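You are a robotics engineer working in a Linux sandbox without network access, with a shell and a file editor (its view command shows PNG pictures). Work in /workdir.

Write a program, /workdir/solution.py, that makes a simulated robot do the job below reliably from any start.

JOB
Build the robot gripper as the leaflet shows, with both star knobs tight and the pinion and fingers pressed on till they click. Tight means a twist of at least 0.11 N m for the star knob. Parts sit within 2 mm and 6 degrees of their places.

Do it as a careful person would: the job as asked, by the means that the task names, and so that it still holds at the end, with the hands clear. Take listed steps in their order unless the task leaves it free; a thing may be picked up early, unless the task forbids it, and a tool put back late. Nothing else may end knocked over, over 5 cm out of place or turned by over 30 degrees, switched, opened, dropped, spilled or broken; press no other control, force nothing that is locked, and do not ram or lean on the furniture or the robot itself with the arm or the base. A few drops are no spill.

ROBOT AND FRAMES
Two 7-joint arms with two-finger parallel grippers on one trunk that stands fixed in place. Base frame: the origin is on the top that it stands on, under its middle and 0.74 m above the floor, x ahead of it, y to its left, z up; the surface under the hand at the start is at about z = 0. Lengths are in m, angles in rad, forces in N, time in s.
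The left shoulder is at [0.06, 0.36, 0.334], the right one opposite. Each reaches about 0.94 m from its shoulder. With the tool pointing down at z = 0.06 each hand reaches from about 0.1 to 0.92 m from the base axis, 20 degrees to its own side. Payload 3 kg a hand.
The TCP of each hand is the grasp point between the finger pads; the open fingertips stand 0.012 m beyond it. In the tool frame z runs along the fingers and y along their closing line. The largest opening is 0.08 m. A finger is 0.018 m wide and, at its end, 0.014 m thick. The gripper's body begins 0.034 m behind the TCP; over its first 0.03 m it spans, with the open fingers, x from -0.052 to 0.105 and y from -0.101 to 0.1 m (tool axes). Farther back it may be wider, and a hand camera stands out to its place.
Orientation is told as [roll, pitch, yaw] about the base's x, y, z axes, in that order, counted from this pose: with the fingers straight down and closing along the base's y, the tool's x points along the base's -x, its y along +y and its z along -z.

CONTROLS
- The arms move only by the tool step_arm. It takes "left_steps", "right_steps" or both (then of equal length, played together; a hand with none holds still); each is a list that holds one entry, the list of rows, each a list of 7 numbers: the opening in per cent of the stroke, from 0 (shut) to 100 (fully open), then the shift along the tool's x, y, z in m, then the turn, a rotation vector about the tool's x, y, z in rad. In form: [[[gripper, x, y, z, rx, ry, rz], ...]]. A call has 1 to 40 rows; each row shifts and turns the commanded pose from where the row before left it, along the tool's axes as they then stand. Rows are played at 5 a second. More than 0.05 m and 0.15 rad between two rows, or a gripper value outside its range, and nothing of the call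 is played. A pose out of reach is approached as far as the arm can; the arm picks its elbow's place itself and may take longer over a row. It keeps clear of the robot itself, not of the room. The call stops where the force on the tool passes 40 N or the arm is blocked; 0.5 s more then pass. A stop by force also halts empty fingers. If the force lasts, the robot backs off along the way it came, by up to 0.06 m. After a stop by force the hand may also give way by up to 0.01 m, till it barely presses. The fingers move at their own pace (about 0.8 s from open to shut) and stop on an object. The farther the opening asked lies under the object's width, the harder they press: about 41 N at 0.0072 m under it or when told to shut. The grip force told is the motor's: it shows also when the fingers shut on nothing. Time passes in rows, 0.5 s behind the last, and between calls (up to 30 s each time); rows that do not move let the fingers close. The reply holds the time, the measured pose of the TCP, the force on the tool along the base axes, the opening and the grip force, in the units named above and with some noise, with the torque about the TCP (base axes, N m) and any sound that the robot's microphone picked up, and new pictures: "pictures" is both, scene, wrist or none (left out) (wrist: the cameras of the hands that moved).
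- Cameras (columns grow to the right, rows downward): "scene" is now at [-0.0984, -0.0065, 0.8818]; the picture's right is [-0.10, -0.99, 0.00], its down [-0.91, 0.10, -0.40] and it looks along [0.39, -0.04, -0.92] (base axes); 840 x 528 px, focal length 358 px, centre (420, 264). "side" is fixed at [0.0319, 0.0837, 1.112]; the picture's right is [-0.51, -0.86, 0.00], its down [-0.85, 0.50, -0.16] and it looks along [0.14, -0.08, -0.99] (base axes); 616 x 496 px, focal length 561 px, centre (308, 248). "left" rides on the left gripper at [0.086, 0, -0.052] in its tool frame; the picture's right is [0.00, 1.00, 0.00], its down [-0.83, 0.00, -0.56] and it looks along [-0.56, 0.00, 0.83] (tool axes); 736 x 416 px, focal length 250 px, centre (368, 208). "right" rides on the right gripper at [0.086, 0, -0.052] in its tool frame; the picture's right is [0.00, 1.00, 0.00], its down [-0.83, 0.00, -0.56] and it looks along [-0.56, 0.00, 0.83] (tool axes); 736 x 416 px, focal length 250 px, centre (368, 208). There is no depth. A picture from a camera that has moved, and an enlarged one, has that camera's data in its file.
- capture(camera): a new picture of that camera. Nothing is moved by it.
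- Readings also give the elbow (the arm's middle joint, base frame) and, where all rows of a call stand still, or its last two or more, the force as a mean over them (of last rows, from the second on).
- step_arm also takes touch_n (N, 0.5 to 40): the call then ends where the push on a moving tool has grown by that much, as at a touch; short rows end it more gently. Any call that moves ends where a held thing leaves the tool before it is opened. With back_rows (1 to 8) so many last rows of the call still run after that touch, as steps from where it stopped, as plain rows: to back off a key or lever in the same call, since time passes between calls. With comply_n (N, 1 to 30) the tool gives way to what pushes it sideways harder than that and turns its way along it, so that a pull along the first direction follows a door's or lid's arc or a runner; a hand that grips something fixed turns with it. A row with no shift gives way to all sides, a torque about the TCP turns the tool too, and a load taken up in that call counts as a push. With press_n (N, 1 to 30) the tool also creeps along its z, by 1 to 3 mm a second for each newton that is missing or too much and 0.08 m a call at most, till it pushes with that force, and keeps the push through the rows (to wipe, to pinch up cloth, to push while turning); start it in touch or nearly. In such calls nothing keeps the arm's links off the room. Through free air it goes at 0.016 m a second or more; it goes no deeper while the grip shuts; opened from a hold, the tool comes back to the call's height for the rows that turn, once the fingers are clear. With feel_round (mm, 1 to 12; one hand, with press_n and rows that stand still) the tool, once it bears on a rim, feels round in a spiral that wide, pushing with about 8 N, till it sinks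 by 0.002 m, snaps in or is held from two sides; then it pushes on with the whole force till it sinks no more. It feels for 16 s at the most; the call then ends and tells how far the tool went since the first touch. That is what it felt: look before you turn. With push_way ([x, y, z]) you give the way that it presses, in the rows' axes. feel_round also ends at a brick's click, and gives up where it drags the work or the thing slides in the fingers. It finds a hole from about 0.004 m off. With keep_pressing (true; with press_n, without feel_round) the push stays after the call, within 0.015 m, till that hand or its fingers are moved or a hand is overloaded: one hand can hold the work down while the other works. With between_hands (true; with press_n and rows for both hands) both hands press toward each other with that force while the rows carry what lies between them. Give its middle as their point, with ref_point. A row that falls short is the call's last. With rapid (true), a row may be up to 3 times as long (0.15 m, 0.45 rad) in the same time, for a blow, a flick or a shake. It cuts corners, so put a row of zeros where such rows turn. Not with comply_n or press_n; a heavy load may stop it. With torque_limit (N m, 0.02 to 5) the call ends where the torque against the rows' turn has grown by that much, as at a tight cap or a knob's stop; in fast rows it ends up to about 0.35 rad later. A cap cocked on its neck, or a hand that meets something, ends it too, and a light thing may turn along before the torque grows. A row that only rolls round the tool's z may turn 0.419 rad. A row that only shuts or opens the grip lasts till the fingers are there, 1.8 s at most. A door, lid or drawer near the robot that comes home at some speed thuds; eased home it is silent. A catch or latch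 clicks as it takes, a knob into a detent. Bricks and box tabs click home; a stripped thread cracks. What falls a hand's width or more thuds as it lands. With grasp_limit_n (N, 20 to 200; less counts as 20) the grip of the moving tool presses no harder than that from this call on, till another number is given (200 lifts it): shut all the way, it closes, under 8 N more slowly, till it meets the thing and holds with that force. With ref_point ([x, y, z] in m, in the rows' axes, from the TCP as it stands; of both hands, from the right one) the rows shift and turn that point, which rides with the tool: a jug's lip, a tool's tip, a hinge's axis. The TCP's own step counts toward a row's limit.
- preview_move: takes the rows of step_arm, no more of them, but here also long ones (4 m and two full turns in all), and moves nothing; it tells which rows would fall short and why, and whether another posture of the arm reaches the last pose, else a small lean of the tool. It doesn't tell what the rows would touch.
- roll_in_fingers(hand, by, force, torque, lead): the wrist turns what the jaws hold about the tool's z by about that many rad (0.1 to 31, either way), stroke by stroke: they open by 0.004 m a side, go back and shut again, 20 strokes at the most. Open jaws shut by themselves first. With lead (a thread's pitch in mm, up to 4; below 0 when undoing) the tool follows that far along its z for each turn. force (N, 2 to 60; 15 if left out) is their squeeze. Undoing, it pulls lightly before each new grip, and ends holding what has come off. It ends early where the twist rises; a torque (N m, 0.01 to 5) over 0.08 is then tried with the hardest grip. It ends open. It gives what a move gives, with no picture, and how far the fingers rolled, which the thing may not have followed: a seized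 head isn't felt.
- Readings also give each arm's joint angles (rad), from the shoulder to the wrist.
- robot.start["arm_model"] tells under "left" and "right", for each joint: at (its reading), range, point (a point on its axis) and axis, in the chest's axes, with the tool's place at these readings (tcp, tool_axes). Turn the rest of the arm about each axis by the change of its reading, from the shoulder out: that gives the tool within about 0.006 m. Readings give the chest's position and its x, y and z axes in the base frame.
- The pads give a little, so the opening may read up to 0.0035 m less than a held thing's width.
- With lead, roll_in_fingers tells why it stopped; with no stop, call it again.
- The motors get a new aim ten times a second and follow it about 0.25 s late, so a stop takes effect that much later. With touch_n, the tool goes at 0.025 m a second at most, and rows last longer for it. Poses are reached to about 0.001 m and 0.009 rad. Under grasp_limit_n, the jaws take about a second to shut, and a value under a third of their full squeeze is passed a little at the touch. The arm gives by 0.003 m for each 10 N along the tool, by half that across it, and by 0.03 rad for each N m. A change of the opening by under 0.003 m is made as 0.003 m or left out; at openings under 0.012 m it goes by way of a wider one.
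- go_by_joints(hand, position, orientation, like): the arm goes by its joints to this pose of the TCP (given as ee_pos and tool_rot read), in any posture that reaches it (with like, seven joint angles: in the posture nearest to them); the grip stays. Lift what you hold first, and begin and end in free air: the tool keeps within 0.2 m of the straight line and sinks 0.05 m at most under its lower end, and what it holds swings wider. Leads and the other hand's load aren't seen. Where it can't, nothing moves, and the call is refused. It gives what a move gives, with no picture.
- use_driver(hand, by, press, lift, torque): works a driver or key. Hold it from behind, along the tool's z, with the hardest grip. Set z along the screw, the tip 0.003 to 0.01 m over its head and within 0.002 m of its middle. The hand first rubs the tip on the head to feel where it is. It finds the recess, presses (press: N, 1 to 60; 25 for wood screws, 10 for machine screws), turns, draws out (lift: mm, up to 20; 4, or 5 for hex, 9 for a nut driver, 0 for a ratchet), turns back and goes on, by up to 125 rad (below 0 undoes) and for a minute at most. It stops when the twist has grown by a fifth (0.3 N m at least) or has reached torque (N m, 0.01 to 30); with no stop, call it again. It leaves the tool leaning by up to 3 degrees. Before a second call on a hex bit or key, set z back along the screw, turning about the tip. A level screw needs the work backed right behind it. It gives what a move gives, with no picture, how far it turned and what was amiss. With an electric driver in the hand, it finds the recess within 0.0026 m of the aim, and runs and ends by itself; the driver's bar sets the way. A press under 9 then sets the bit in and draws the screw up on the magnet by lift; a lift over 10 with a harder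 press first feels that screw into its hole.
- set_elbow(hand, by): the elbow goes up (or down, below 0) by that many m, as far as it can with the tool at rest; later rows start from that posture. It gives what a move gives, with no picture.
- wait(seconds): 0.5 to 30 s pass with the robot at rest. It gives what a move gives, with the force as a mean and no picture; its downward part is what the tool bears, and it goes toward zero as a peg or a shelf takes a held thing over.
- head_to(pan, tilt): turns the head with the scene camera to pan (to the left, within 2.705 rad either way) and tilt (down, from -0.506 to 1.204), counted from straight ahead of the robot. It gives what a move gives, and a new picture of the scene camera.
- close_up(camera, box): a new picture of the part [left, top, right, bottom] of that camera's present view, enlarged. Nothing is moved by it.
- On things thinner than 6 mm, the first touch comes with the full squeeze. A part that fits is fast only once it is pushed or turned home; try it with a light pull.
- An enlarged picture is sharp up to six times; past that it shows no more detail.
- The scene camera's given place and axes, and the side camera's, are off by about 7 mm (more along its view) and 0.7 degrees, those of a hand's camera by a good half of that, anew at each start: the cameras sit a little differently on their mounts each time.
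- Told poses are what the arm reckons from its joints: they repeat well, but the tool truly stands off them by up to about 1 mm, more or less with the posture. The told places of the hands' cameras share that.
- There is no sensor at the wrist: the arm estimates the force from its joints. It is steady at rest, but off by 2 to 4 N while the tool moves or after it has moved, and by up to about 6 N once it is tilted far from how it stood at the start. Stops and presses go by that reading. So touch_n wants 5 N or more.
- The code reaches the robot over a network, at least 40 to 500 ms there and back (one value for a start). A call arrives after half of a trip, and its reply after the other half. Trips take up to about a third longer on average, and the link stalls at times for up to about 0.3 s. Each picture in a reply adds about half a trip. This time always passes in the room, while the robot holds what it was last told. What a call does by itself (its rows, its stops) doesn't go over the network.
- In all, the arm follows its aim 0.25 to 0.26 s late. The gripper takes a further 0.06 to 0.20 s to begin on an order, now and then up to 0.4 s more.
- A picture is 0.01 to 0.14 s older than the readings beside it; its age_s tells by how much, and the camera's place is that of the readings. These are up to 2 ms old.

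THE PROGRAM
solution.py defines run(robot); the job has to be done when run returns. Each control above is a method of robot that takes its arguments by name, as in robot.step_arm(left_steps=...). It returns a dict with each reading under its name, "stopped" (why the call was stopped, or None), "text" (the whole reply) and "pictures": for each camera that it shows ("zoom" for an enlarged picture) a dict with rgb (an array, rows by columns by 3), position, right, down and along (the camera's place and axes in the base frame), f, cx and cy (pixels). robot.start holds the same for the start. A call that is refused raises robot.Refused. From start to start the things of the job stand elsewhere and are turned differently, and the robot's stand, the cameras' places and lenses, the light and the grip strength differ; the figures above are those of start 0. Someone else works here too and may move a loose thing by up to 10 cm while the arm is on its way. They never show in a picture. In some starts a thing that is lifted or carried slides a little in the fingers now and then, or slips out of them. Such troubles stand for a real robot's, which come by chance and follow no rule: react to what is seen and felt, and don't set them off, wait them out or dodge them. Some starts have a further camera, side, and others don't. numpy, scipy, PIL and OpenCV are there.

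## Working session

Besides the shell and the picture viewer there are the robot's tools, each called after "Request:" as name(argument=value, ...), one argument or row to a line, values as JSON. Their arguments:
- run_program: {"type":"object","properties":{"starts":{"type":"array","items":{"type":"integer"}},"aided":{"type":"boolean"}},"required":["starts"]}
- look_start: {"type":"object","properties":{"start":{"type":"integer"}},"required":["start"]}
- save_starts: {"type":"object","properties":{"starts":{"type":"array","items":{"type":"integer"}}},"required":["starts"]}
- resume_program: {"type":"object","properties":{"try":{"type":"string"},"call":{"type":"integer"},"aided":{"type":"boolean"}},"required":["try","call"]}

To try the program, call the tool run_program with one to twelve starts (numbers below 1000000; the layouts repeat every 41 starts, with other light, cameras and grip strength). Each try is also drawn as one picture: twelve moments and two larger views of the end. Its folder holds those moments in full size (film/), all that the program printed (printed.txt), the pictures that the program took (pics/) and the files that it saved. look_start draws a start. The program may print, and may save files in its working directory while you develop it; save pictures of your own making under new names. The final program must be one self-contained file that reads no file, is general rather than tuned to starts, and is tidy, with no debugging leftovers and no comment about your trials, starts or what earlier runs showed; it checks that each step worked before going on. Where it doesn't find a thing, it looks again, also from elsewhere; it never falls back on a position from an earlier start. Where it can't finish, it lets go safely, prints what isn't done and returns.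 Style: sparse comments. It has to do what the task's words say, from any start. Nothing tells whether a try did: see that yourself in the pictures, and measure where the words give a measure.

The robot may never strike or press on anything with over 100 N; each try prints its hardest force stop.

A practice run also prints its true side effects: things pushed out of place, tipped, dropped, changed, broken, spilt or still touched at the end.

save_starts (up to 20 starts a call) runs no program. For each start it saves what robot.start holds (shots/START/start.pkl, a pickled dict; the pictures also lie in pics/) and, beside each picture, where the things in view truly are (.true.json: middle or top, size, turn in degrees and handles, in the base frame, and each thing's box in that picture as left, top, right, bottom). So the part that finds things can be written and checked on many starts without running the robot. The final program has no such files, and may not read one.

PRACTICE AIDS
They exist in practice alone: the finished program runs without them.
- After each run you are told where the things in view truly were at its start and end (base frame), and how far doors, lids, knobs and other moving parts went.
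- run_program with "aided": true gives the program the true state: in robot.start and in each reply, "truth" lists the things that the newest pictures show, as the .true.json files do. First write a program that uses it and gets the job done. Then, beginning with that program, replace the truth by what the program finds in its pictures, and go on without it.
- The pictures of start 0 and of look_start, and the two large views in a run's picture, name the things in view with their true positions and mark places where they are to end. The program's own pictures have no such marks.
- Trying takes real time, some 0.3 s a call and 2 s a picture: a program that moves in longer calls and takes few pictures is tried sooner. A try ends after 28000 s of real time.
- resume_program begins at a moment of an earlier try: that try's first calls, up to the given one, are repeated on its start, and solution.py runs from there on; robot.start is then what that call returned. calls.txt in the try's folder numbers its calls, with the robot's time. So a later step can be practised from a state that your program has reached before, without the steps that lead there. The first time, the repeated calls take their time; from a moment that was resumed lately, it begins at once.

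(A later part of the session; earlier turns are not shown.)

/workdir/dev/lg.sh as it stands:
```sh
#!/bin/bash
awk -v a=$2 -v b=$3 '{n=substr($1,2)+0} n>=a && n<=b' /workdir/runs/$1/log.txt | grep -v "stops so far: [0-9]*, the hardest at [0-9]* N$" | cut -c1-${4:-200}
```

```bash
cd /workdir; dev/lg.sh 035_start79 41 160 190 | grep -v "swing\|calibration view\|  mount" | sed 's/np.float64//g' | head -90
```

```text
[43 t0] ## finding the kit
[43 t0] TROUBLE Lost('resumed') 
[44 t90]    rows 2 miss [ 0.4  0.1 -0.   0.6 -0.   0.8] F [-1.2 -0.9 -0.9] w 0.0311
[44 t90] search body [ 0.1  -0.17  0.  ]
[47 t98]   seen body 0.56 [ 0.026 -0.136  0.028] up [ 0. -1.  0.] 82
[54 t98] site [ 0.026 -0.136  0.028] 1.43 None
[54 t98]   shift body 30 390 5 [(11.0), (11.1), (8.3), (11.2), (11.3)]
[55 t119]    rows 2 miss [-0.1  0.2  0.3 -2.7  1.1 -0.6] F [-0.4  0.3 -0.9] w 0.0489
[59 t126] identify body right [(0.41), (0.33)] [  7.2 -12.    0.3] up [ 0. -1.  0.] z 28.3
[60 t130]    rows 13 miss [-0.1  0.1  0.1  0.6 -1.8 -2.1] F [ 0.5 -0.1  0.2] w 0.0489
[61 t130]   low 0.5 [-0.2 -0.4  0.   0.   0.   0.5] joint [-0.2 -0.4 -0.1  0.   0.  -0.4]
[62 t131]    rows 2 miss [-0.1 -0.   0.   2.3  0.2 -1.1] F [ 0.5  0.7 -0.2] w 0.0359
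[63 t131]   shut body 0.0359 0.47 [-0.2  0.  -0.   0.   1.3 -0. ] hold [-0.5 -0.2  0.1 -1.9  3.3 -0.8]
[64 t133]    rows 3 miss [-0.3 -0.  -0.   0.6  0.2 -2.1] F [ 0.1  0.6 -2.7] w 0.0359
[65 t134] REFUSED go_by_joints it found no way there; nothing moved
[65 t134]    by rows [ 0.82 -0.27  0.16 -2.83 -2.7   3.52 -0.07] [ 1.06 -0.03  0.11 -2.64 -1.87  2.86  0.71]
[66 t139]    rows 20 miss [ 0.7 -0.1 -0.1 -1.1  3.9 -1.7] F [ 1.  -0.5 -3. ] w 0.0359
[68 t144]    rows 12 miss [-0.1  0.4  0.6 -2.5 -1.8 -3.2] F [ 1.2 -0.7 -0.7] w 0.0359
[69 t147]       > step_arm {'touch_n': 6} stopped in row 11 (right hand): the force on the tool changed by as much as was asked; the commanded pose now lies on the row's line, as far along a
[69 t147]    rows 11 miss [ 0.4 -1.7 -1.9 -2.6 -4.8 -0.4] F [ 0.  -0.8  1.4] w 0.0359
[69 t147]   put body [ 0.  -0.3 -0.5 -2.6 -4.8 -0.4] height 0.6 [ 0.  -0.8  1.4]
[70 t148]    rows 2 miss [-0.   0.1  0.1  0.   0.   0. ] F [ 0.1 -0.3  0.7] w 0.0489
[71 t150]    rows 8 miss [ 0.5 -0.2 -0.1  0.   0.   0. ] F [ 0.6 -1.1 -1.9] w 0.0489
[72 t151]    rows 3 miss [-0.1 -0.5 -0.6  0.   0.   0. ] F [-0.2 -1.9 -1.9] w 0.0489
[72 t151] site [0.24  0.06  0.031] -1.57 2.7587872655285883
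[77 t162] identify body left [(0.4)] [ 3.5  5.4 -0. ] up [0. 0. 1.] z -0.0
[84 t170] identify body left [(0.78), (0.64)] [ 0.1 -0.  -0. ] up [0. 0. 1.] z -0.0
[84 t170] ## fitting a servo
[85 t177]    rows 2 miss [-0.3 -0.1 -0.  -0.7  1.1 -0.6] F [ 0.4  1.2 -1.1] w 0.0319
[91 t188] identify servo right [(0.71), (0.37), (0.4)] [ 7.5 -0.   0.7] up [0. 0. 1.] z 0.1
[92 t188]   refit carton 0.3 [ 18.  -4. -40.]
[93 t194]    rows 18 miss [ 0.6 -0.4  0.1 -3.  -2.   2.8] F [-1.4 -0.3 -0.1] w 0.0319
[94 t194]   low 0.42 [-0.1 -0.5  0.   0.   0.   2. ] joint [-0.1 -0.1  0.4  0.   0.   5.5]
[95 t195]    rows 2 miss [ 0.6 -0.3  0.  -3.  -2.   2.8] F [-1.2 -0.2  0.2] w 0.0193
[96 t195]   shut servo 0.0193 0.37 [ 0.4  0.8  0.   0.   0.  -9.6] hold [ 0.8  0.7  0.5  2.6 -1.3 -1.3]
[97 t196]    rows 4 miss [ 0.2 -0.7 -0.6 -3.  -0.   2.8] F [-0.8 -0.1 -1. ] w 0.0193
[97 t196] REFUSED go_by_joints it found no way there; nothing moved
[97 t196]    by rows [ 0.39  0.22 -0.77 -2.66 -2.67  3.49 -1.91] [ 0.6   0.2  -0.21 -2.59 -1.4   3.08 -0.73]
[98 t201]    rows 20 miss [ 0.5 -0.7 -0.2  0.9  0.4 -2.1] F [ 0.  -0.9  0.3] w 0.0193
[100 t204] identify body right [(0.72), (0.6)] [ 1.5  2.3 -0. ] up [0. 0. 1.] z -0.0
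[101 t208]    rows 11 miss [-0.2  0.4 -0.1 -0.4 -3.7 -1.6] F [-0.5 -0.9 -1.5] w 0.0193
[102 t208]   held servo 0.35 0.4 0.2 [ 0.1 -0.  -0.3  0.2 10.1  3.7] w 0.0193
[103 t208]   low 0.67 [ 0.  -0.2  0.   0.   0.   0.2] joint [ 0.  -0.1 -0.   0.   0.   0.2]
[104 t210]    rows 3 miss [ 0.3  0.2 -0.3 -2.4 -3.7 -1.4] F [ 0.1 -0.6  0. ] w 0.0193
[105 t212]       > step_arm {'touch_n': 12} stopped in row 7 (right hand): the force on the tool changed by as much as was asked; the commanded pose now lies on the row's line, as far along 
[105 t212]    rows 14 miss [ -0.1  -0.  -18.2   0.6  -7.7   0.6] F [-0.4 -0.4 -1. ] w 0.0193
[105 t212]   in servo 0 0 [-0.3  0.1 26.7  0.6  7.7 -0.6] [-0.4 -0.4 -1. ]
[106 t213]    rows 3 miss [ 0.1  0.4 -0.3  0.6  6.3  0.6] F [-2.  -0.1 -2.1] w 0.0193
[107 t215]       > step_arm {'touch_n': 12} stopped in row 6 (right hand): the force on the tool changed by as much as was asked; the commanded pose now lies on the row's line, as far along 
[107 t215]    rows 14 miss [  1.   -0.2 -17.6   0.6   8.3  -1.4] F [-1.6  0.5  0.4] w 0.0193
[107 t215]   in servo 1.2 0 [ 2.6  0.2 26.1  0.6 -8.3  1.4] [-1.6  0.5  0.4]
[108 t216]    rows 3 miss [-0.5  0.7  0.4  0.6 -0.7 -1.4] F [ 0.3  1.8 -2. ] w 0.0193
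[109 t218]       > step_arm {'touch_n': 12} stopped in row 6 (right hand): the force on the tool changed by as much as was asked; the commanded pose now lies on the row's line, as far along 
[109 t218]    rows 14 miss [ -1.    0.4 -18.1   0.6  -0.7  -1.4] F [-0.6  0.7  1.4] w 0.0193
[109 t218]   in servo -1.2 0 [-2.2 -0.4 26.6  0.6  0.7  1.4] [-0.6  0.7  1.4]
[110 t219]    rows 3 miss [ 0.1  0.   0.1  0.6 -1.7  4.6] F [-1.4 -0.5 -0.7] w 0.0193
[111 t220]       > step_arm {'touch_n': 12} stopped in row 6 (right hand): the force on the tool changed by as much as was asked; the commanded pose now lies on the row's line, as far along 
[111 t220]    rows 14 miss [ -0.6  -0.  -18.    0.6   0.3   4.6] F [ 0.7 -1.8 -0.1] w 0.0193
[111 t220]   in servo 0 1.2 [-0.6 -1.1 26.5  0.6 -0.3 -4.6] [ 0.7 -1.8 -0.1]
[112 t222]    rows 3 miss [ 0.9  0.5  0.2 -4.4 -1.7 -0.4] F [-0.4  2.3 -1.4] w 0.0193
[113 t224]       > step_arm {'touch_n': 12} stopped in row 6 (right hand): the force on the tool changed by as much as was asked; the commanded pose now lies on the row's line, as far along 
[113 t224]    rows 14 miss [  0.7  -0.  -17.9  -2.4  -7.7  -0.4] F [1.3 0.5 1.4] w 0.0193
[113 t224]   in servo 0 -1.2 [ 0.4  1.2 26.4 -2.4  7.7  0.4] [1.3 0.5 1.4]
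[114 t225]    rows 3 miss [ 0.1  0.3  0.3 -2.4  8.3 -0.3] F [-0.4 -0.4 -1.1] w 0.0193
[115 t226]       > step_arm {'touch_n': 12} stopped in row 6 (right hand): the force on the tool changed by as much as was asked; the commanded pose now lies on the row's line, as far along 
[115 t226]    rows 14 miss [  0.9  -0.1 -16.3  -2.4   8.3  -0.3] F [-1.1  0.6 -0.4] w 0.0193
[115 t226]   in servo 2.4 0 [ 3.7  0.1 24.8 -2.4 -8.3  0.4] [-1.1  0.6 -0.4]
[116 t228]    rows 3 miss [-0.9 -0.   0.2  5.6 -0.7 -0.4] F [-2.3 -1.7 -0.1] w 0.0193
[117 t230]       > step_arm {'touch_n': 12} stopped in row 7 (right hand): the force on the tool changed by as much as was asked; the commanded pose now lies on the row's line, as far along 
[117 t230]    rows 14 miss [ -0.9   0.5 -17.8   4.6  -5.7  -2.4] F [ 0.3 -1.2 -2. ] w 0.0193
[117 t230]   in servo -2.4 0 [-3.5 -0.3 26.3  4.6  5.7  2.4] [ 0.3 -1.2 -2. ]
[117 t230] TROUBLE Trouble("the servo doesn't go in") 
[118 t231]    rows 3 miss [-0.5  0.1  0.4  0.   0.   0. ] F [-0.2 -0.7 -2. ] w 0.0193
[121 t236]    rows 12 miss [-0.1  0.3 -0.7 -1.4 -2.7  1.1] F [-1.2  0.3 -2.3] w 0.0193
[122 t239]       > step_arm {'touch_n': 6} stopped in row 11 (right hand): the force on the tool changed by as much as was asked; the commanded pose now lies on the row's line, as far along 
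[122 t239]    rows 11 miss [-0.3 -0.  -2.9 -1.4 -0.7  1.1] F [-2.5  1.4  1.1] w 0.0193
[122 t239]   put servo [-0.3 -0.  -0.9 -1.4 -0.7  1.1] height 0.9 [-2.5  1.4  1.1]
[123 t240]    rows 2 miss [ 0.  -0.   0.1  0.   0.   0. ] F [-2.3  1.6  0.6] w 0.0323
[124 t242]    rows 3 miss [ 0.5  0.3  0.6  0.  -0.   2. ] F [ 0.   1.6 -1.9] w 0.0323
[126 t242] identify servo right [(0.47), (0.43), (0.47)] [0.  4.7 0.1] up [0. 0. 1.] z 0.1
[127 t247]    rows 13 miss [-0.4  0.2  0.7 -4.  -0.   1.2] F [ 0.7 -0.6  0.9] w 0.0323
[128 t247]   low 0.37 [ 0.1 -0.2  0.   0.   0.  -2.8] joint [ 0.   0.1 -0.2  0.   0.  -1. ]
[129 t248]    rows 2 miss [-0.1 -0.   0.8 -4.  -2.   1.2] F [ 0.9 -0.6  1.2] w 0.0195
[130 t248]   shut servo 0.0195 0.38 [  0.1   1.3   0.    0.    0.  -16.5] hold [  3.6   1.1   0.7   4.2  -1.7 -15.3]
[131 t250]    rows 3 miss [ 0.3  0.2  1.3 -5.  -0.   3.2] F [-1.3  1.9 -1.9] w 0.0195
[133 t251] identify body right [(0.72), (0.6)] [ 0.2 -0.1  0.2] up [0. 0. 1.] z 0.2
[134 t255]    rows 11 miss [0.  0.5 0.4 2.2 3.7 2.8] F [ 0.5  0.  -1.7] w 0.0195
[135 t255]   held servo 0.37 0.38 0.5 [ 0.8  0.2 -1.3  0.4  2.1 -9.5] w 0.0195
[136 t255]   low 0.66 [-0.3 -1.3  0.   0.   0.   0.4] joint [-0.1 -0.5 -0.4  0.   0.  -0.9]
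[137 t257]    rows 3 miss [-0.4  0.3  0.3  2.2  3.7  2. ] F [-0.3 -0.4 -0.6] w 0.0195
```

```bash
cd /workdir; ls; ls src dev; wc -l src/*; ls dev/sites | wc -l; pgrep -af python | head
```

```text
build.py
dev
mont2.py
montage.py
old
pics
runs
shots
solution.py
src
start0
truth.py
v
dev:
allmock.sh
base.py
body.pkl
body2.pkl
diag.py
ed.py
hooks.py
lg.sh
lib.py
mc.py
mock.py
pmodels.py
probe_data.pkl
resume.py
sites
slips.py
st.py
state66.pkl
t1.py
t10.py
t11.py
t12.py
t13.py
t14.py
t15.py
t16.py
t17.py
t18.py
t19.py
t2.py
t20.py
t21.py
t22.py
t23.py
t24.py
t25.py
t26.py
t3.py
t30.py
t31.py
t32.py
t33.py
t34.py
t35.py
t36.py
t37.py
t38.py
t39.py
t4.py
t40.py
t41.py
t42.py
t43.py
t44.py
t45.py
t46.py
t47.py
t48.py
t49.py
t5.py
t50.py
t6.py
t7.py
t8.py
t9.py
tr.py
tri.py
util.py
x0.py
x1.py
x10.py
x2.py
x3.py
x4.py
x4s.py
x5.py
x6.py
x7.py
x8.py
x9.py
xdrop.py
xres.py

src:
00_head.py
10_shape.py
15_parts.py
20_fit.py
25_find.py
30_kin.py
35_balls.py
40_space.py
50_arm.py
60_rig.py
65_scout.py
70_handling.py
75_plan.py
80_build.py
90_run.py
    85 src/00_head.py
   119 src/10_shape.py
   123 src/15_parts.py
   175 src/20_fit.py
   248 src/25_find.py
    68 src/30_kin.py
    40 src/35_balls.py
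   179 src/40_space.py
   191 src/50_arm.py
   114 src/60_rig.py
   232 src/65_scout.py
   383 src/70_handling.py
   153 src/75_plan.py
   253 src/80_build.py
    86 src/90_run.py
  2449 total
41
```

```bash
cd /workdir; cat src/00_head.py src/70_handling.py
```

```text
"""Builds the robot gripper kit. Part frames and models are in mm, everything else in m."""
import itertools
import math
from collections import namedtuple
from functools import partial

import cv2
import numpy as np
from scipy.sparse.csgraph import dijkstra
from scipy.spatial import ConvexHull
from scipy.spatial.distance import cdist
from scipy.spatial.transform import Rotation

MM = 0.001
PI = math.pi
X, Y, Z = np.eye(3)
UP = Z
DOWN = np.diag([-1.0, 1.0, -1.0])
HANDS = ("left", "right")


# ---------------------------------------------------------------- poses

def pose(p=(0, 0, 0), R=None):
    T = np.eye(4)
    T[:3, 3] = p
    if R is not None:
        T[:3, :3] = R
    return T


def turn(v):
    return cv2.Rodrigues(np.array(v, float))[0]


def rotvec(R):
    return Rotation.from_matrix(R).as_rotvec()


def rz(a):
    return turn((0, 0, a))


def at(x=0.0, y=0.0, z=0.0, yaw=0.0):
    return pose(np.array([x, y, z]) * MM, rz(yaw))


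def inv(T):
    return pose(-T[:3, :3].T @ T[:3, 3], T[:3, :3].T)


def put(T, P):
    return np.asarray(P) @ T[:3, :3].T + T[:3, 3]


def nudge(T, d):
    """Shifts and turns T along its own axes."""
    return T @ pose(d[:3], turn(d[3:]))


def offset(A, B):
    """The nudge that takes A to B."""
    D = inv(A) @ B
    return np.r_[D[:3, 3], rotvec(D[:3, :3])]


def lifted(T, h):
    return pose(UP * h) @ T


def heading(T):
    return math.atan2(T[1, 0], T[0, 0])


def wrap(a, period=2 * PI):
    return (a + period / 2) % period - period / 2


def unit(v):
    return v / np.maximum(np.linalg.norm(v, axis=-1, keepdims=True), 1e-12)


def dist(a, b=0.0):
    return float(np.linalg.norm(np.asarray(a) - b))



# ---------------------------------------------------------------- taking parts up and setting them down

RISE = 0.07
HOME = np.array([0.33, 0.0, 0.0])
Grip = namedtuple("Grip", "T width cost put rest", defaults=(0.0, np.eye(4), np.eye(4)))
Pick = namedtuple("Pick", "cost arm thing T grip back q")

# The point, closing line and width for turning a part over or moving it aside.
PINCHES = {"body": [((x, 0, 35), Y, 56) for x in (0, 25, -25)],
           "servo": [((0, 0, 24), Y, 20), ((0, 0, 27), X, 54)],
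           "pinion": [((0, 0, 4), rz(PI / 16) @ Y, 26.2)],
           "rack": [((0, 0, 9), X, 72), ((30, 0, 33), Y, 7), ((0, 1.6, 9), Y, 13.4), ((-28, 1.6, 9), Y, 13.4)],
           "spacer": [((0, 0, 13.5), Y, 12)],
           "cover": [((x, 0, 10), Y, 56) for x in (0, 25, -25, 50, -50)],
           "knob": [((0, 0, 8.6), X, 21), ((0, 0, 8.6), Y, 18.4)],
           "finger": [((0, 0, 42), Y, 14), ((0, 0, 42), X, 8), ((0, 19, 8), Z, 16), ((0, 9.2, 8), Y, 34.5)],
           "tip": [((0, 0, 14), X, 14.7), ((0, 0, 14), Y, 20.6)]}
LEANS = list(itertools.product([0] + [s * a for a in (15, *range(25, 66, 5)) for s in (1, -1)], (0, 7, -7, 14, -14, 21, -21), [0]))
FLIPS = list(itertools.product(range(-55, 56, 4), [0], (0, 6, 12)))


def pad_height(T, width):
    """How high the jaws' lowest corner is over the table."""
    return T[2, 3] + 12.3 * MM * T[2, 2] - 9.3 * MM * abs(T[2, 0]) - (width / 2 + 0.02) * abs(T[2, 1])


def palm_height(T):
    return (put(T, PALM_BALLS[:, :3])[:, 2] - PALM_BALLS[:, 3]).min()


def fouls(shape, G, width):
    """Whether jaws at G would meet a part anywhere but on the faces that they are to hold."""
    jaw = np.array(list(itertools.product(np.linspace(-9, 9, 5), width / 2 + np.array([1.5, 6, 12]), np.linspace(-4, 12, 5))))
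    P = put(G, np.vstack([jaw, jaw * [1, -1, 1]]) * MM)
    return any(((P @ hull[:, :3].T + hull[:, 3]).max(1) < MM).any() for _, hull in shape.solids)


def cants(T):
    """Grips by which the body is tilted off its side, so far that it sinks on its foot when let go."""
    s, found = np.sign(T[2, 1]), []
    leaning = grounded(SHAPES["body"], pose(Y * -9 * MM * s, turn(X * 0.84 * s)))
    for x, tilt, y in itertools.product((0, 25, -25), np.radians((0, 15, -15, 30, -30)), (Z, -Z)):
        z = turn(Z * tilt) @ Y * -s
        G = pose(np.array([x, 22 * s, 18.5]) * MM, np.c_[np.cross(y, z), y, z])
        found.append(Grip(G, 37 * MM, abs(tilt) + abs(x) / 100, leaning))
    return found


def regrips(kind, T):
    """Grips by which a part that lies as in T can be set down the same way up, or more upright."""
    if kind == "body" and T[2, 2] < 0.5:
        return cants(T)
    shape, up, found = SHAPES[kind], T[2, :3], []
    bulk = [box(at(), *b) for b in BULK[kind]]
    for (point, axis, width), rest in itertools.product(PINCHES[kind], RESTS[kind][kind == "cover":]):
        goal = rest[2, :3]
        plain = up @ goal > 0.98
        if max(abs(axis @ up), abs(axis @ goal)) > 0.3 or not (plain or goal[2] > up[2] + 0.5) or up @ goal < -0.5:
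            continue
        rest = pose(-put(rest, shape.middle) * [1, 1, 0]) @ rest
        for (tilt, roll, short), y in itertools.product(np.radians(LEANS if plain else FLIPS), (axis, -axis)):
            z = -turn(y * tilt) @ unit(up - y * (y @ up))
            square = np.c_[np.cross(y, z), y, z]
            G = pose(np.array(point) * MM, turn(np.cross(y, up) * roll) @ square)
            leaning = grounded(shape, rest @ pose(R=turn(y * short * np.sign(np.cross(up, goal) @ y))))
            for S in (T, leaning):
                height = min(pad_height(S @ G, width * MM), palm_height(S @ G) - MM if plain else 1)
                G[:3, 3] += unit(S[2, :3] - y * (y @ S[2, :3])) * max(1.5 * MM - height, 0)
            room = min(palm_height(T @ G), palm_height(leaning @ G))
            # Each pad has to meet the part well inside its own edges.
            pads = put(G, [(0, s * (width / 2 - 1) * MM, z * MM) for s in (1, -1) for z in (0, 5, 10)])
            if (room > 2 * MM and (clearance(bulk, put(G, PALM_BALLS[:, :3])) > PALM_BALLS[:, 3] + MM).all()
                    and clearance(bulk, pads).reshape(2, 3).min(1).max() < 3 * MM
                    and not fouls(shape, pose(G[:3, 3], square), width)):
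                cost = abs(tilt) * plain + 15 * abs(roll) + 6 * short + max(1 - room / 0.01, 0)
                found.append(Grip(G, width * MM, cost + abs(point[0]) / 100 + abs(axis @ X) * 0.3, leaning, rest))
    return found


def rubs(thing):
    """Grips by which the shut fingertips bear on top of a thing, if it has a broad top."""
    B, half = thing.boxes()[0]
    top, found = B[:3, 3] + UP * (np.abs(B[2, :3]) @ half), []
    if top[2] > put(thing.T, thing.shape.corners)[:, 2].max() - 3 * MM:
        for yaw, tilt in itertools.product(np.arange(16) * PI / 8, np.radians((0, 20, -20, 30, -30, 40, -40, 50, -50))):
            G = pose(top, rz(yaw) @ turn(Y * tilt) @ DOWN)
            found.append(Grip(inv(thing.T) @ G @ at(9.3 * np.sign(G[2, 0]), 0, -12.3), 0.0, abs(tilt)))
    return found


class Handler(Scout):
    def picks(self, thing, T, choices, enough=8):
        """Some ways to take the thing from the pose T by these (cost, arm, grip), the best first."""
        spins, spaces, options, found = SPINS.get(thing.kind, 1) if abs(T[2, 2]) > 0.98 else 1, {}, [], []
        T = lifted(T, max(-put(T, thing.shape.corners)[:, 2].min(), 0))
        for (cost, arm, grip), spin in itertools.product(choices, range(spins)):
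            S = T @ at(yaw=2 * PI * spin / spins)
            G = lifted(S @ grip.T, max(MM - pad_height(S @ grip.T, grip.width), 0))
            spaces.setdefault((arm, grip.width), []).append((cost + grip.cost, S, G, grip))
        for (arm, width), group in spaces.items():
            space = self.space(arm, width + 12 * MM, [thing])
            rooms = space.tool_room([G for _, _, G, _ in group])
            options += [(cost + tightness(room), arm, space, *rest) for room, (cost, *rest) in zip(rooms, group) if room > MM]
        for _, arm, space, S, G, grip in sorted(options, key=lambda o: o[0])[:40 * enough]:
            if sum(pick.arm is arm for pick in found) < enough:
                for cost, back, q in itertools.islice(self.ways_out(arm, space, thing, S, G), 1):
                    cost += min(c for c, a, g in choices if a is arm and g is grip) + grip.cost + self.effort(arm, q)
                    found.append(Pick(cost, arm, thing, S, grip._replace(T=inv(S) @ G), back, q))
        return sorted(found, key=lambda p: p.cost)

    def ways_out(self, arm, space, thing, T, G):
        """Yields (cost, way, posture) for straight ways up from a grip, from whose end the thing is in view."""
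        if not len(postures(arm.hand, G)):
            return
        load = filling(thing.boxes(T))
        for slant in (0, 0.6, -0.6, 1.05, -1.05):
            back = turn(G[:3, 1] * slant) @ UP * (RISE + 0.025 * abs(slant))
            x, y, z = put(inv(pose(back) @ G @ CAMERA), put(T, thing.shape.middle))
            if abs(x) < z and abs(y) < 0.65 * z and space.gap(carried(pose(back), load)) > 0:
                lane = space.lane(G, back)
                if lane:
                    yield lane[0] + abs(slant), back, lane[1]

    def crowding(self, thing, places):
        """What it costs to have the thing at these (x, y, heading), among the other things."""
        long = thing.kind in ("body", "cover")
        ways = np.c_[np.cos(places[:, 2]), np.sin(places[:, 2]), 0 * places[:, 2]]
        spine = (places * [1, 1, 0] + UP * 0.01)[:, None] + ways[:, None] * np.linspace(-0.05, 0.05, 5)[:, None] * long
        cost = np.zeros(len(places))
        for other in self.everything([thing]):
            gap = clearance(other.boxes(), spine).min(1) - (0.032 if long else thing.shape.radius)
            reach = 0.11 if other.kind in ("body", "finger", "leaflet", "carton") else 0.06
            cost += np.where(gap > 0.012, 2 * np.maximum(1 - gap / reach, 0) ** 2, np.inf)
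        return cost

    def free_places(self, thing):
        """(cost, frame) for some free places on the table."""
        places = np.array(list(itertools.product(np.arange(0.2, 0.47, 0.02), np.arange(-0.4, 0.41, 0.02),
                                                 np.arange(12) * PI / 6)))
        away = np.linalg.norm(places[:, :2] - HOME[:2], axis=1)
        if thing.kind == "body":
            cost = 60 * away ** 2 + 0.6 * np.cos(places[:, 2]) ** 2
        else:
            cost = 4 * away ** 2 + np.linalg.norm(places[:, :2] - thing.middle[:2], axis=1)
        cost += self.crowding(thing, places)
        found = []
        while len(found) < 72 and cost.min() < np.inf:
            x, y, yaw = places[cost.argmin()]
            found.append((cost.min(), pose((x, y, 0), rz(yaw))))
            cost[(np.abs(places - (x, y, yaw)) < (0.07, 0.07, 0.1)).all(1)] = np.inf
        return found

    def berths(self, arm, thing, grip, places):
        """(cost, frame, posture) for those places at which a thing in that grip can be set down."""
        space = self.space(arm, grip.width + 12 * MM, [thing])
        lanes = [(cost, F, space.lane(self.landing(F, grip, grip.T), UP * RISE)) for cost, F in places]
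        return [(cost + lane[0], F, lane[1]) for cost, F, lane in lanes if lane]

    @staticmethod
    def landing(frame, grip, G):
        T = frame @ grip.put @ G
        return lifted(T, max(MM - pad_height(T, grip.width), 0))

    def plan_shift(self, thing, prospect):
        """The best (pick, frame, posture) to move a thing to a pose whose prospect is not None."""
        grips, places, options, plans, prospects = regrips(thing.kind, thing.T), self.free_places(thing), [], [], {}
        for arm, rises in itertools.product(self.arms, (True, False)):
            choices = [(5 * (not arm.calibrated), arm, grip) for grip in grips
                       if (grip.rest[2, 2] > thing.T[2, 2] + 0.3) == rises]
            for pick in self.picks(thing, thing.T, choices)[:4 if rises else 2]:
                options += [(pick.cost + cost + 0.12 * dist(pick.q, q) + 10 * (1 - pick.grip.rest[2, 2]), pick, F, q)
                            for cost, F, q in self.berths(arm, thing, pick.grip, places)]
        for cost, pick, F, q in sorted(options, key=lambda o: o[0]):
            key = (F @ pick.grip.rest).tobytes()
            if key not in prospects:
                prospects[key] = prospect(F @ pick.grip.rest)
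            if prospects[key] is not None:
                plans.append((cost + prospects[key], pick, F, q))
            if len(plans) > 4 or len(prospects) > 40:
                break
        note("  shift", thing.kind, len(grips), len(options), len(prospects), [round(p[0], 1) for p in plans])  #DEV
        return min(plans, key=lambda p: p[0])[1:] if plans else None

    def shift(self, thing, prospect):
        """Turns or moves a thing, and tells whether it found a way to try."""
        plan = self.plan_shift(thing, prospect)
        if plan and self.take(plan[0]):
            self.put_down(plan[0].arm, plan[0].grip, *plan[1:])
        return bool(plan)

    def approach(self, pick):
        """Goes over a thing, and gives the pick as it is from close by, with the picture; None if it doesn't suit."""
        arm, thing = pick.arm, pick.thing
        self.calibrate(arm)
        arm.jaws(pick.grip.width + 12 * MM)
        self.engage(arm, pick.q)
        steep = self.identify(arm, thing)
        self.glance(arm)
        for again in self.picks(thing, thing.T, [(0, arm, pick.grip)], 16) if thing.T[2, :3] @ pick.T[2, :3] > 0.98 else ():
            way = offset(arm.T, pose(again.back) @ again.T @ again.grip.T)
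            if dist(way[:3]) < 0.04 and dist(way[3:]) < 0.6 and apart(arm.hand, again.q, arm.q) < 0.2:
                thing.T = again.T
                return again, steep
        return None

    @staticmethod
    def descend(pick, goal):
        arm, top = pick.arm, pose(0.85 * pick.back) @ goal
        arm.play(arm.line(arm.aim, top, 0.02) + arm.line(top, goal, 0.005), touch_n=12)
        if dist(arm.T[:3, 3], goal[:3, 3]) > 3 * MM:
            arm.barred.append(pick.T @ pick.grip.T)
            raise Trouble(f"something is in the way next to the {pick.thing.kind}")

    def take(self, pick):
        close = self.approach(pick)
        if close:
            self.grasp(*close)
        return bool(close)

    def plan_drag(self, thing, prospect):
        """The best (pick, way) to draw a thing over the table to a pose whose prospect is not None."""
        picks = self.picks(thing, thing.T, [(0, arm, grip) for grip in rubs(thing) for arm in self.arms])[:4]
        for length in (0.008, 0.014, 0.022, 0.035, 0.05, 0.07) if picks else ():
            ways = [rz(a) @ X * length for a in np.arange(12) * PI / 6]
            costs = [(prospect(pose(way) @ thing.T), way * (1 + 0.004 / length)) for way in ways]
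            for _, way in sorted((c for c in costs if c[0] is not None), key=lambda c: c[0]):
                for pick in picks:
                    if self.space(pick.arm, 0.0, [thing]).lane(pick.T @ pick.grip.T, way):
                        return pick, way
        return None

    def drag(self, thing, prospect):
        """Draws a thing out of a corner with the fingertips, and tells whether it found a way to try."""
        plan = self.plan_drag(thing, prospect)
        close = plan and self.approach(plan[0])
        if close:
            pick, way, arm = close[0], plan[1], plan[0].arm
            arm.shut(0.0)
            self.descend(pick, lifted(pick.T @ pick.grip.T, 5 * MM))
            arm.glide(lifted(arm.aim, -9 * MM), 0.001, touch_n=6)
            arm.play([lifted(arm.aim, -1.5 * MM)] + arm.line(arm.aim, pose(way - UP * 1.5 * MM) @ arm.aim, 0.003))
            thing.T = pose(way) @ thing.T
            arm.rise(RISE)
            arm.jaws(0.04)
            self.identify(arm, thing)
        return bool(plan)

    def grasp(self, pick, steep):
        arm, thing, grip = pick.arm, pick.thing, pick.grip
        self.descend(pick, thing.T @ grip.T)
        low = arm.look(thing.points(), 0.004)
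        thing.T, _ = triangulate(steep, low, thing.shape, thing.T, thing.spin)
        snap("low_" + thing.kind, low, [(thing.shape, thing.T)])  #DEV
        aside = ((thing.T @ grip.T)[:3, 3] - arm.T[:3, 3]) * [1, 1, 0]
        if dist(aside) > 1.5 * MM:
            arm.glide(pose(aside) @ arm.aim, 0.005)
        if not arm.shut(grip.width):
            raise Trouble(f"the jaws didn't get hold of the {thing.kind}")
        view = arm.look(thing.points(), 0.004)
        T, quality = slide(view, thing.shape, thing.T, 0.0025, thing.spin, sink=0)
        snap("shut_" + thing.kind, view, [(thing.shape, T)])  #DEV
        note("  shut", thing.kind, arm.width, round(quality, 2), mm(offset(thing.T, T)), "hold", mm(offset(inv(grip.T), inv(view.tool) @ T)))  #DEV
        if thing.kind == "cover" and T[2, 3] > 6 * MM:
            self.clutter.append(Clutter(lifted(T, -T[2, 3]), (0.072, 0.072, 0.012)))
        self.things.remove(thing)
        arm.load, arm.hold, arm.grip = thing, inv(view.tool) @ (T if quality > 0.15 else thing.T), grip
        arm.glide(pose(pick.back) @ arm.aim)

    def has_slid(self, arm):
        """Whether a picture shows the held part elsewhere in the jaws than it was."""
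        shape = merged([(arm.load.shape, arm.hold)])
        view = arm.look(arm.load.points(arm.T @ arm.hold), 0.006)
        view.screens.pop()
        _, still = refine([view], shape, view.tool, np.full(6, 1e-6))
        T, moved = locate(view, shape, view.tool, (0.003, 0, 0.006, 0, 0.12, 0), (0.003, 0.0005, 0.006, 0.003, 0.12, 0.01))
        before, after = (view.project(put(S, shape.P)) for S in (view.tool, T))
        slip = np.linalg.norm(after - before, axis=1).mean() / view.scale(put(T, shape.middle))
        snap("held_" + arm.load.kind, view, [(shape, T)])  #DEV
        note("  held", arm.load.kind, round(still, 2), round(moved, 2), mm(slip), mm(offset(view.tool, T)), "w", arm.width)  #DEV
        return moved > still + 0.05 and slip > 0.6 * MM or moved > still + 0.2 and dist(T[:3, 3], view.tool[:3, 3]) > 1.2 * MM

    def let_go(self, arm, spare):
        width, arm.load, arm.aim = arm.grip.width, None, arm.T
        arm.jaws(width + spare)

    def put_down(self, arm, grip, frame, q):
        thing = arm.load
        self.engage(arm, q)
        goal = self.landing(frame, grip, inv(arm.hold))
        top, near = lifted(goal, RISE - 0.01), lifted(goal, 8 * MM)
        arm.play(arm.line(arm.aim, top, 0.02) + arm.line(top, near, 0.005), touch_n=10)
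        arm.glide(lifted(goal, -2 * MM), 0.001, touch_n=6)
        note("  put", thing.kind, mm(offset(goal, arm.T)), "height", mm(arm.T[2, 3] - goal[2, 3]), arm.read("contact_force"))  #DEV
        if arm.T[2, 3] - goal[2, 3] > 0.012:
            self.clutter.append(Clutter(frame, (0.04, 0.04, 0.03)))
            raise Trouble(f"something is in the way under the {thing.kind}")
        thing.T = frame @ grip.rest
        self.things.append(thing)
        self.let_go(arm, 12 * MM)
        if abs(arm.T[2, 1]) > 0.5:
            arm.glide(arm.aim @ at(z=-30), 0.004)
        arm.rise(RISE)

    def berth(self, arm):
        """A free place for what an arm holds, and the posture over it."""
        arm.load.T = arm.T @ arm.hold
        berths = self.berths(arm, arm.load, arm.grip, self.free_places(arm.load))
        if not berths:
            raise Trouble(f"there is no free place for the {arm.load.kind}")
        return min(berths, key=lambda b: b[0] + self.effort(arm, b[2]))[1:]

    def put_aside(self, arm):
        self.put_down(arm, arm.grip, *self.berth(arm))

    def lower(self, arm):
        """Sets what an arm holds on whatever is under it."""
        arm.glide(lifted(arm.T, -arm.T[2, 3]), 0.003, touch_n=8)
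        self.let_go(arm, 12 * MM)
        arm.rise(RISE)

    def fallen(self, kind):
        """The outlines of what may be a part that lies on the body, each at its height."""
        body, sights, found = self.body, [], []
        for arm in self.hover(body.middle, 0.16, 2):
            view = arm.look(body.points(), 0.04)
            T, quality = slide(view, body.shape, body.T, 0.006, body.spin)
            body.T = T if quality > 0.15 else body.T
            known = [(SHAPES[k], t.T @ S) for t in self.things for k, S in t.members if k == kind]
            sights.append([(view, uv) for uv in strays(view, colours(view, self.tone), kind, known) if quality > 0.15])
            keep_sight(self, kind, view, quality, sights[-1])  #DEV
        heights = np.arange(0.004, 0.11, MM)[:, None]
        for (a, here), (b, there) in itertools.product(*sights) if len(sights) == 2 else ():
            gaps = np.linalg.norm(a.ground(here.mean(0), heights) - b.ground(there.mean(0), heights), axis=1)
            z = heights[gaps.argmin(), 0]
            outline = np.vstack([a.ground(here, z), b.ground(there, z)])
            note("  stray", len(here), len(there), "gap", mm(gaps.min()), mm(put(inv(body.T), outline.mean(0))))  #DEV
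            if gaps.min() < 0.01 and z > 0.022 and clearance(body.boxes(), outline).min() < 0.025:
                found.append(outline)
        return found

    def pinches(self, outline):
        """Yields (cost, arm, pose, width, posture) for upright grips across an outline that hold nothing else."""
        for arm, yaw, height in itertools.product(self.arms, np.arange(24) * PI / 12, np.arange(6) * 0.003):
            T = pose(outline.mean(0) + UP * height, rz(yaw) @ DOWN)
            x, y, _ = put(inv(T), outline).T
            low, high = np.percentile(y[np.abs(x) < max(0.009, 2 * np.abs(x).min())], (3, 97))
            T, width = T @ pose((0, (low + high) / 2, 0)), high - low
            if width < 0.07 and self.space(arm, width / 2).tool_room(T) > 0:
                lane = self.space(arm, width + 14 * MM).lane(T, UP * RISE)
                if lane:
                    yield 0.3 * lane[0] + 150 * (width + height) - math.log(len(outline)), arm, T, width, lane[1]

    def take_off(self, kind):
        """Takes a part that has fallen on the body to a free place, and gives that place, or None."""
        for _ in range(4):
            options = [pinch for outline in self.fallen(kind) for pinch in self.pinches(outline)]
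            if not options:
                break
            _, arm, T, width, q = min(options, key=lambda o: o[0])
            arm.barred.append(T)
            arm.jaws(width + 14 * MM)
            self.engage(arm, q)
            if not arm.glide(T, 0.004, touch_n=8)["stopped"]:
                arm.glide(lifted(T, -4 * MM), 0.001, touch_n=6)
            arm.shut(width)
            note("take off", kind, mm(put(inv(self.body.T), T[:3, 3])), mm(width), "got", arm.width, "miss", mm(offset(T, arm.T)[:3]))  #DEV
            if arm.width > 3 * MM:
                arm.load, arm.hold = Thing(kind, T), pose(-SHAPES[kind].middle)
                arm.grip = Grip(pose(UP * 0.02, DOWN), arm.width)
            arm.rise(RISE)
            if arm.load:
                frame, q = self.berth(arm)
                self.engage(arm, q)
                self.lower(arm)
                return frame[:3, 3]
        return None

    def seek(self, kind, near=None):
        """Finds a part that has gone astray, beginning with the body if it may have fallen on that."""
        place = self.take_off(kind) if kind != "spacer" and (near is None or dist(near, self.body.middle) < 0.22) else None
        self.search(kind, near if place is None else place)
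```

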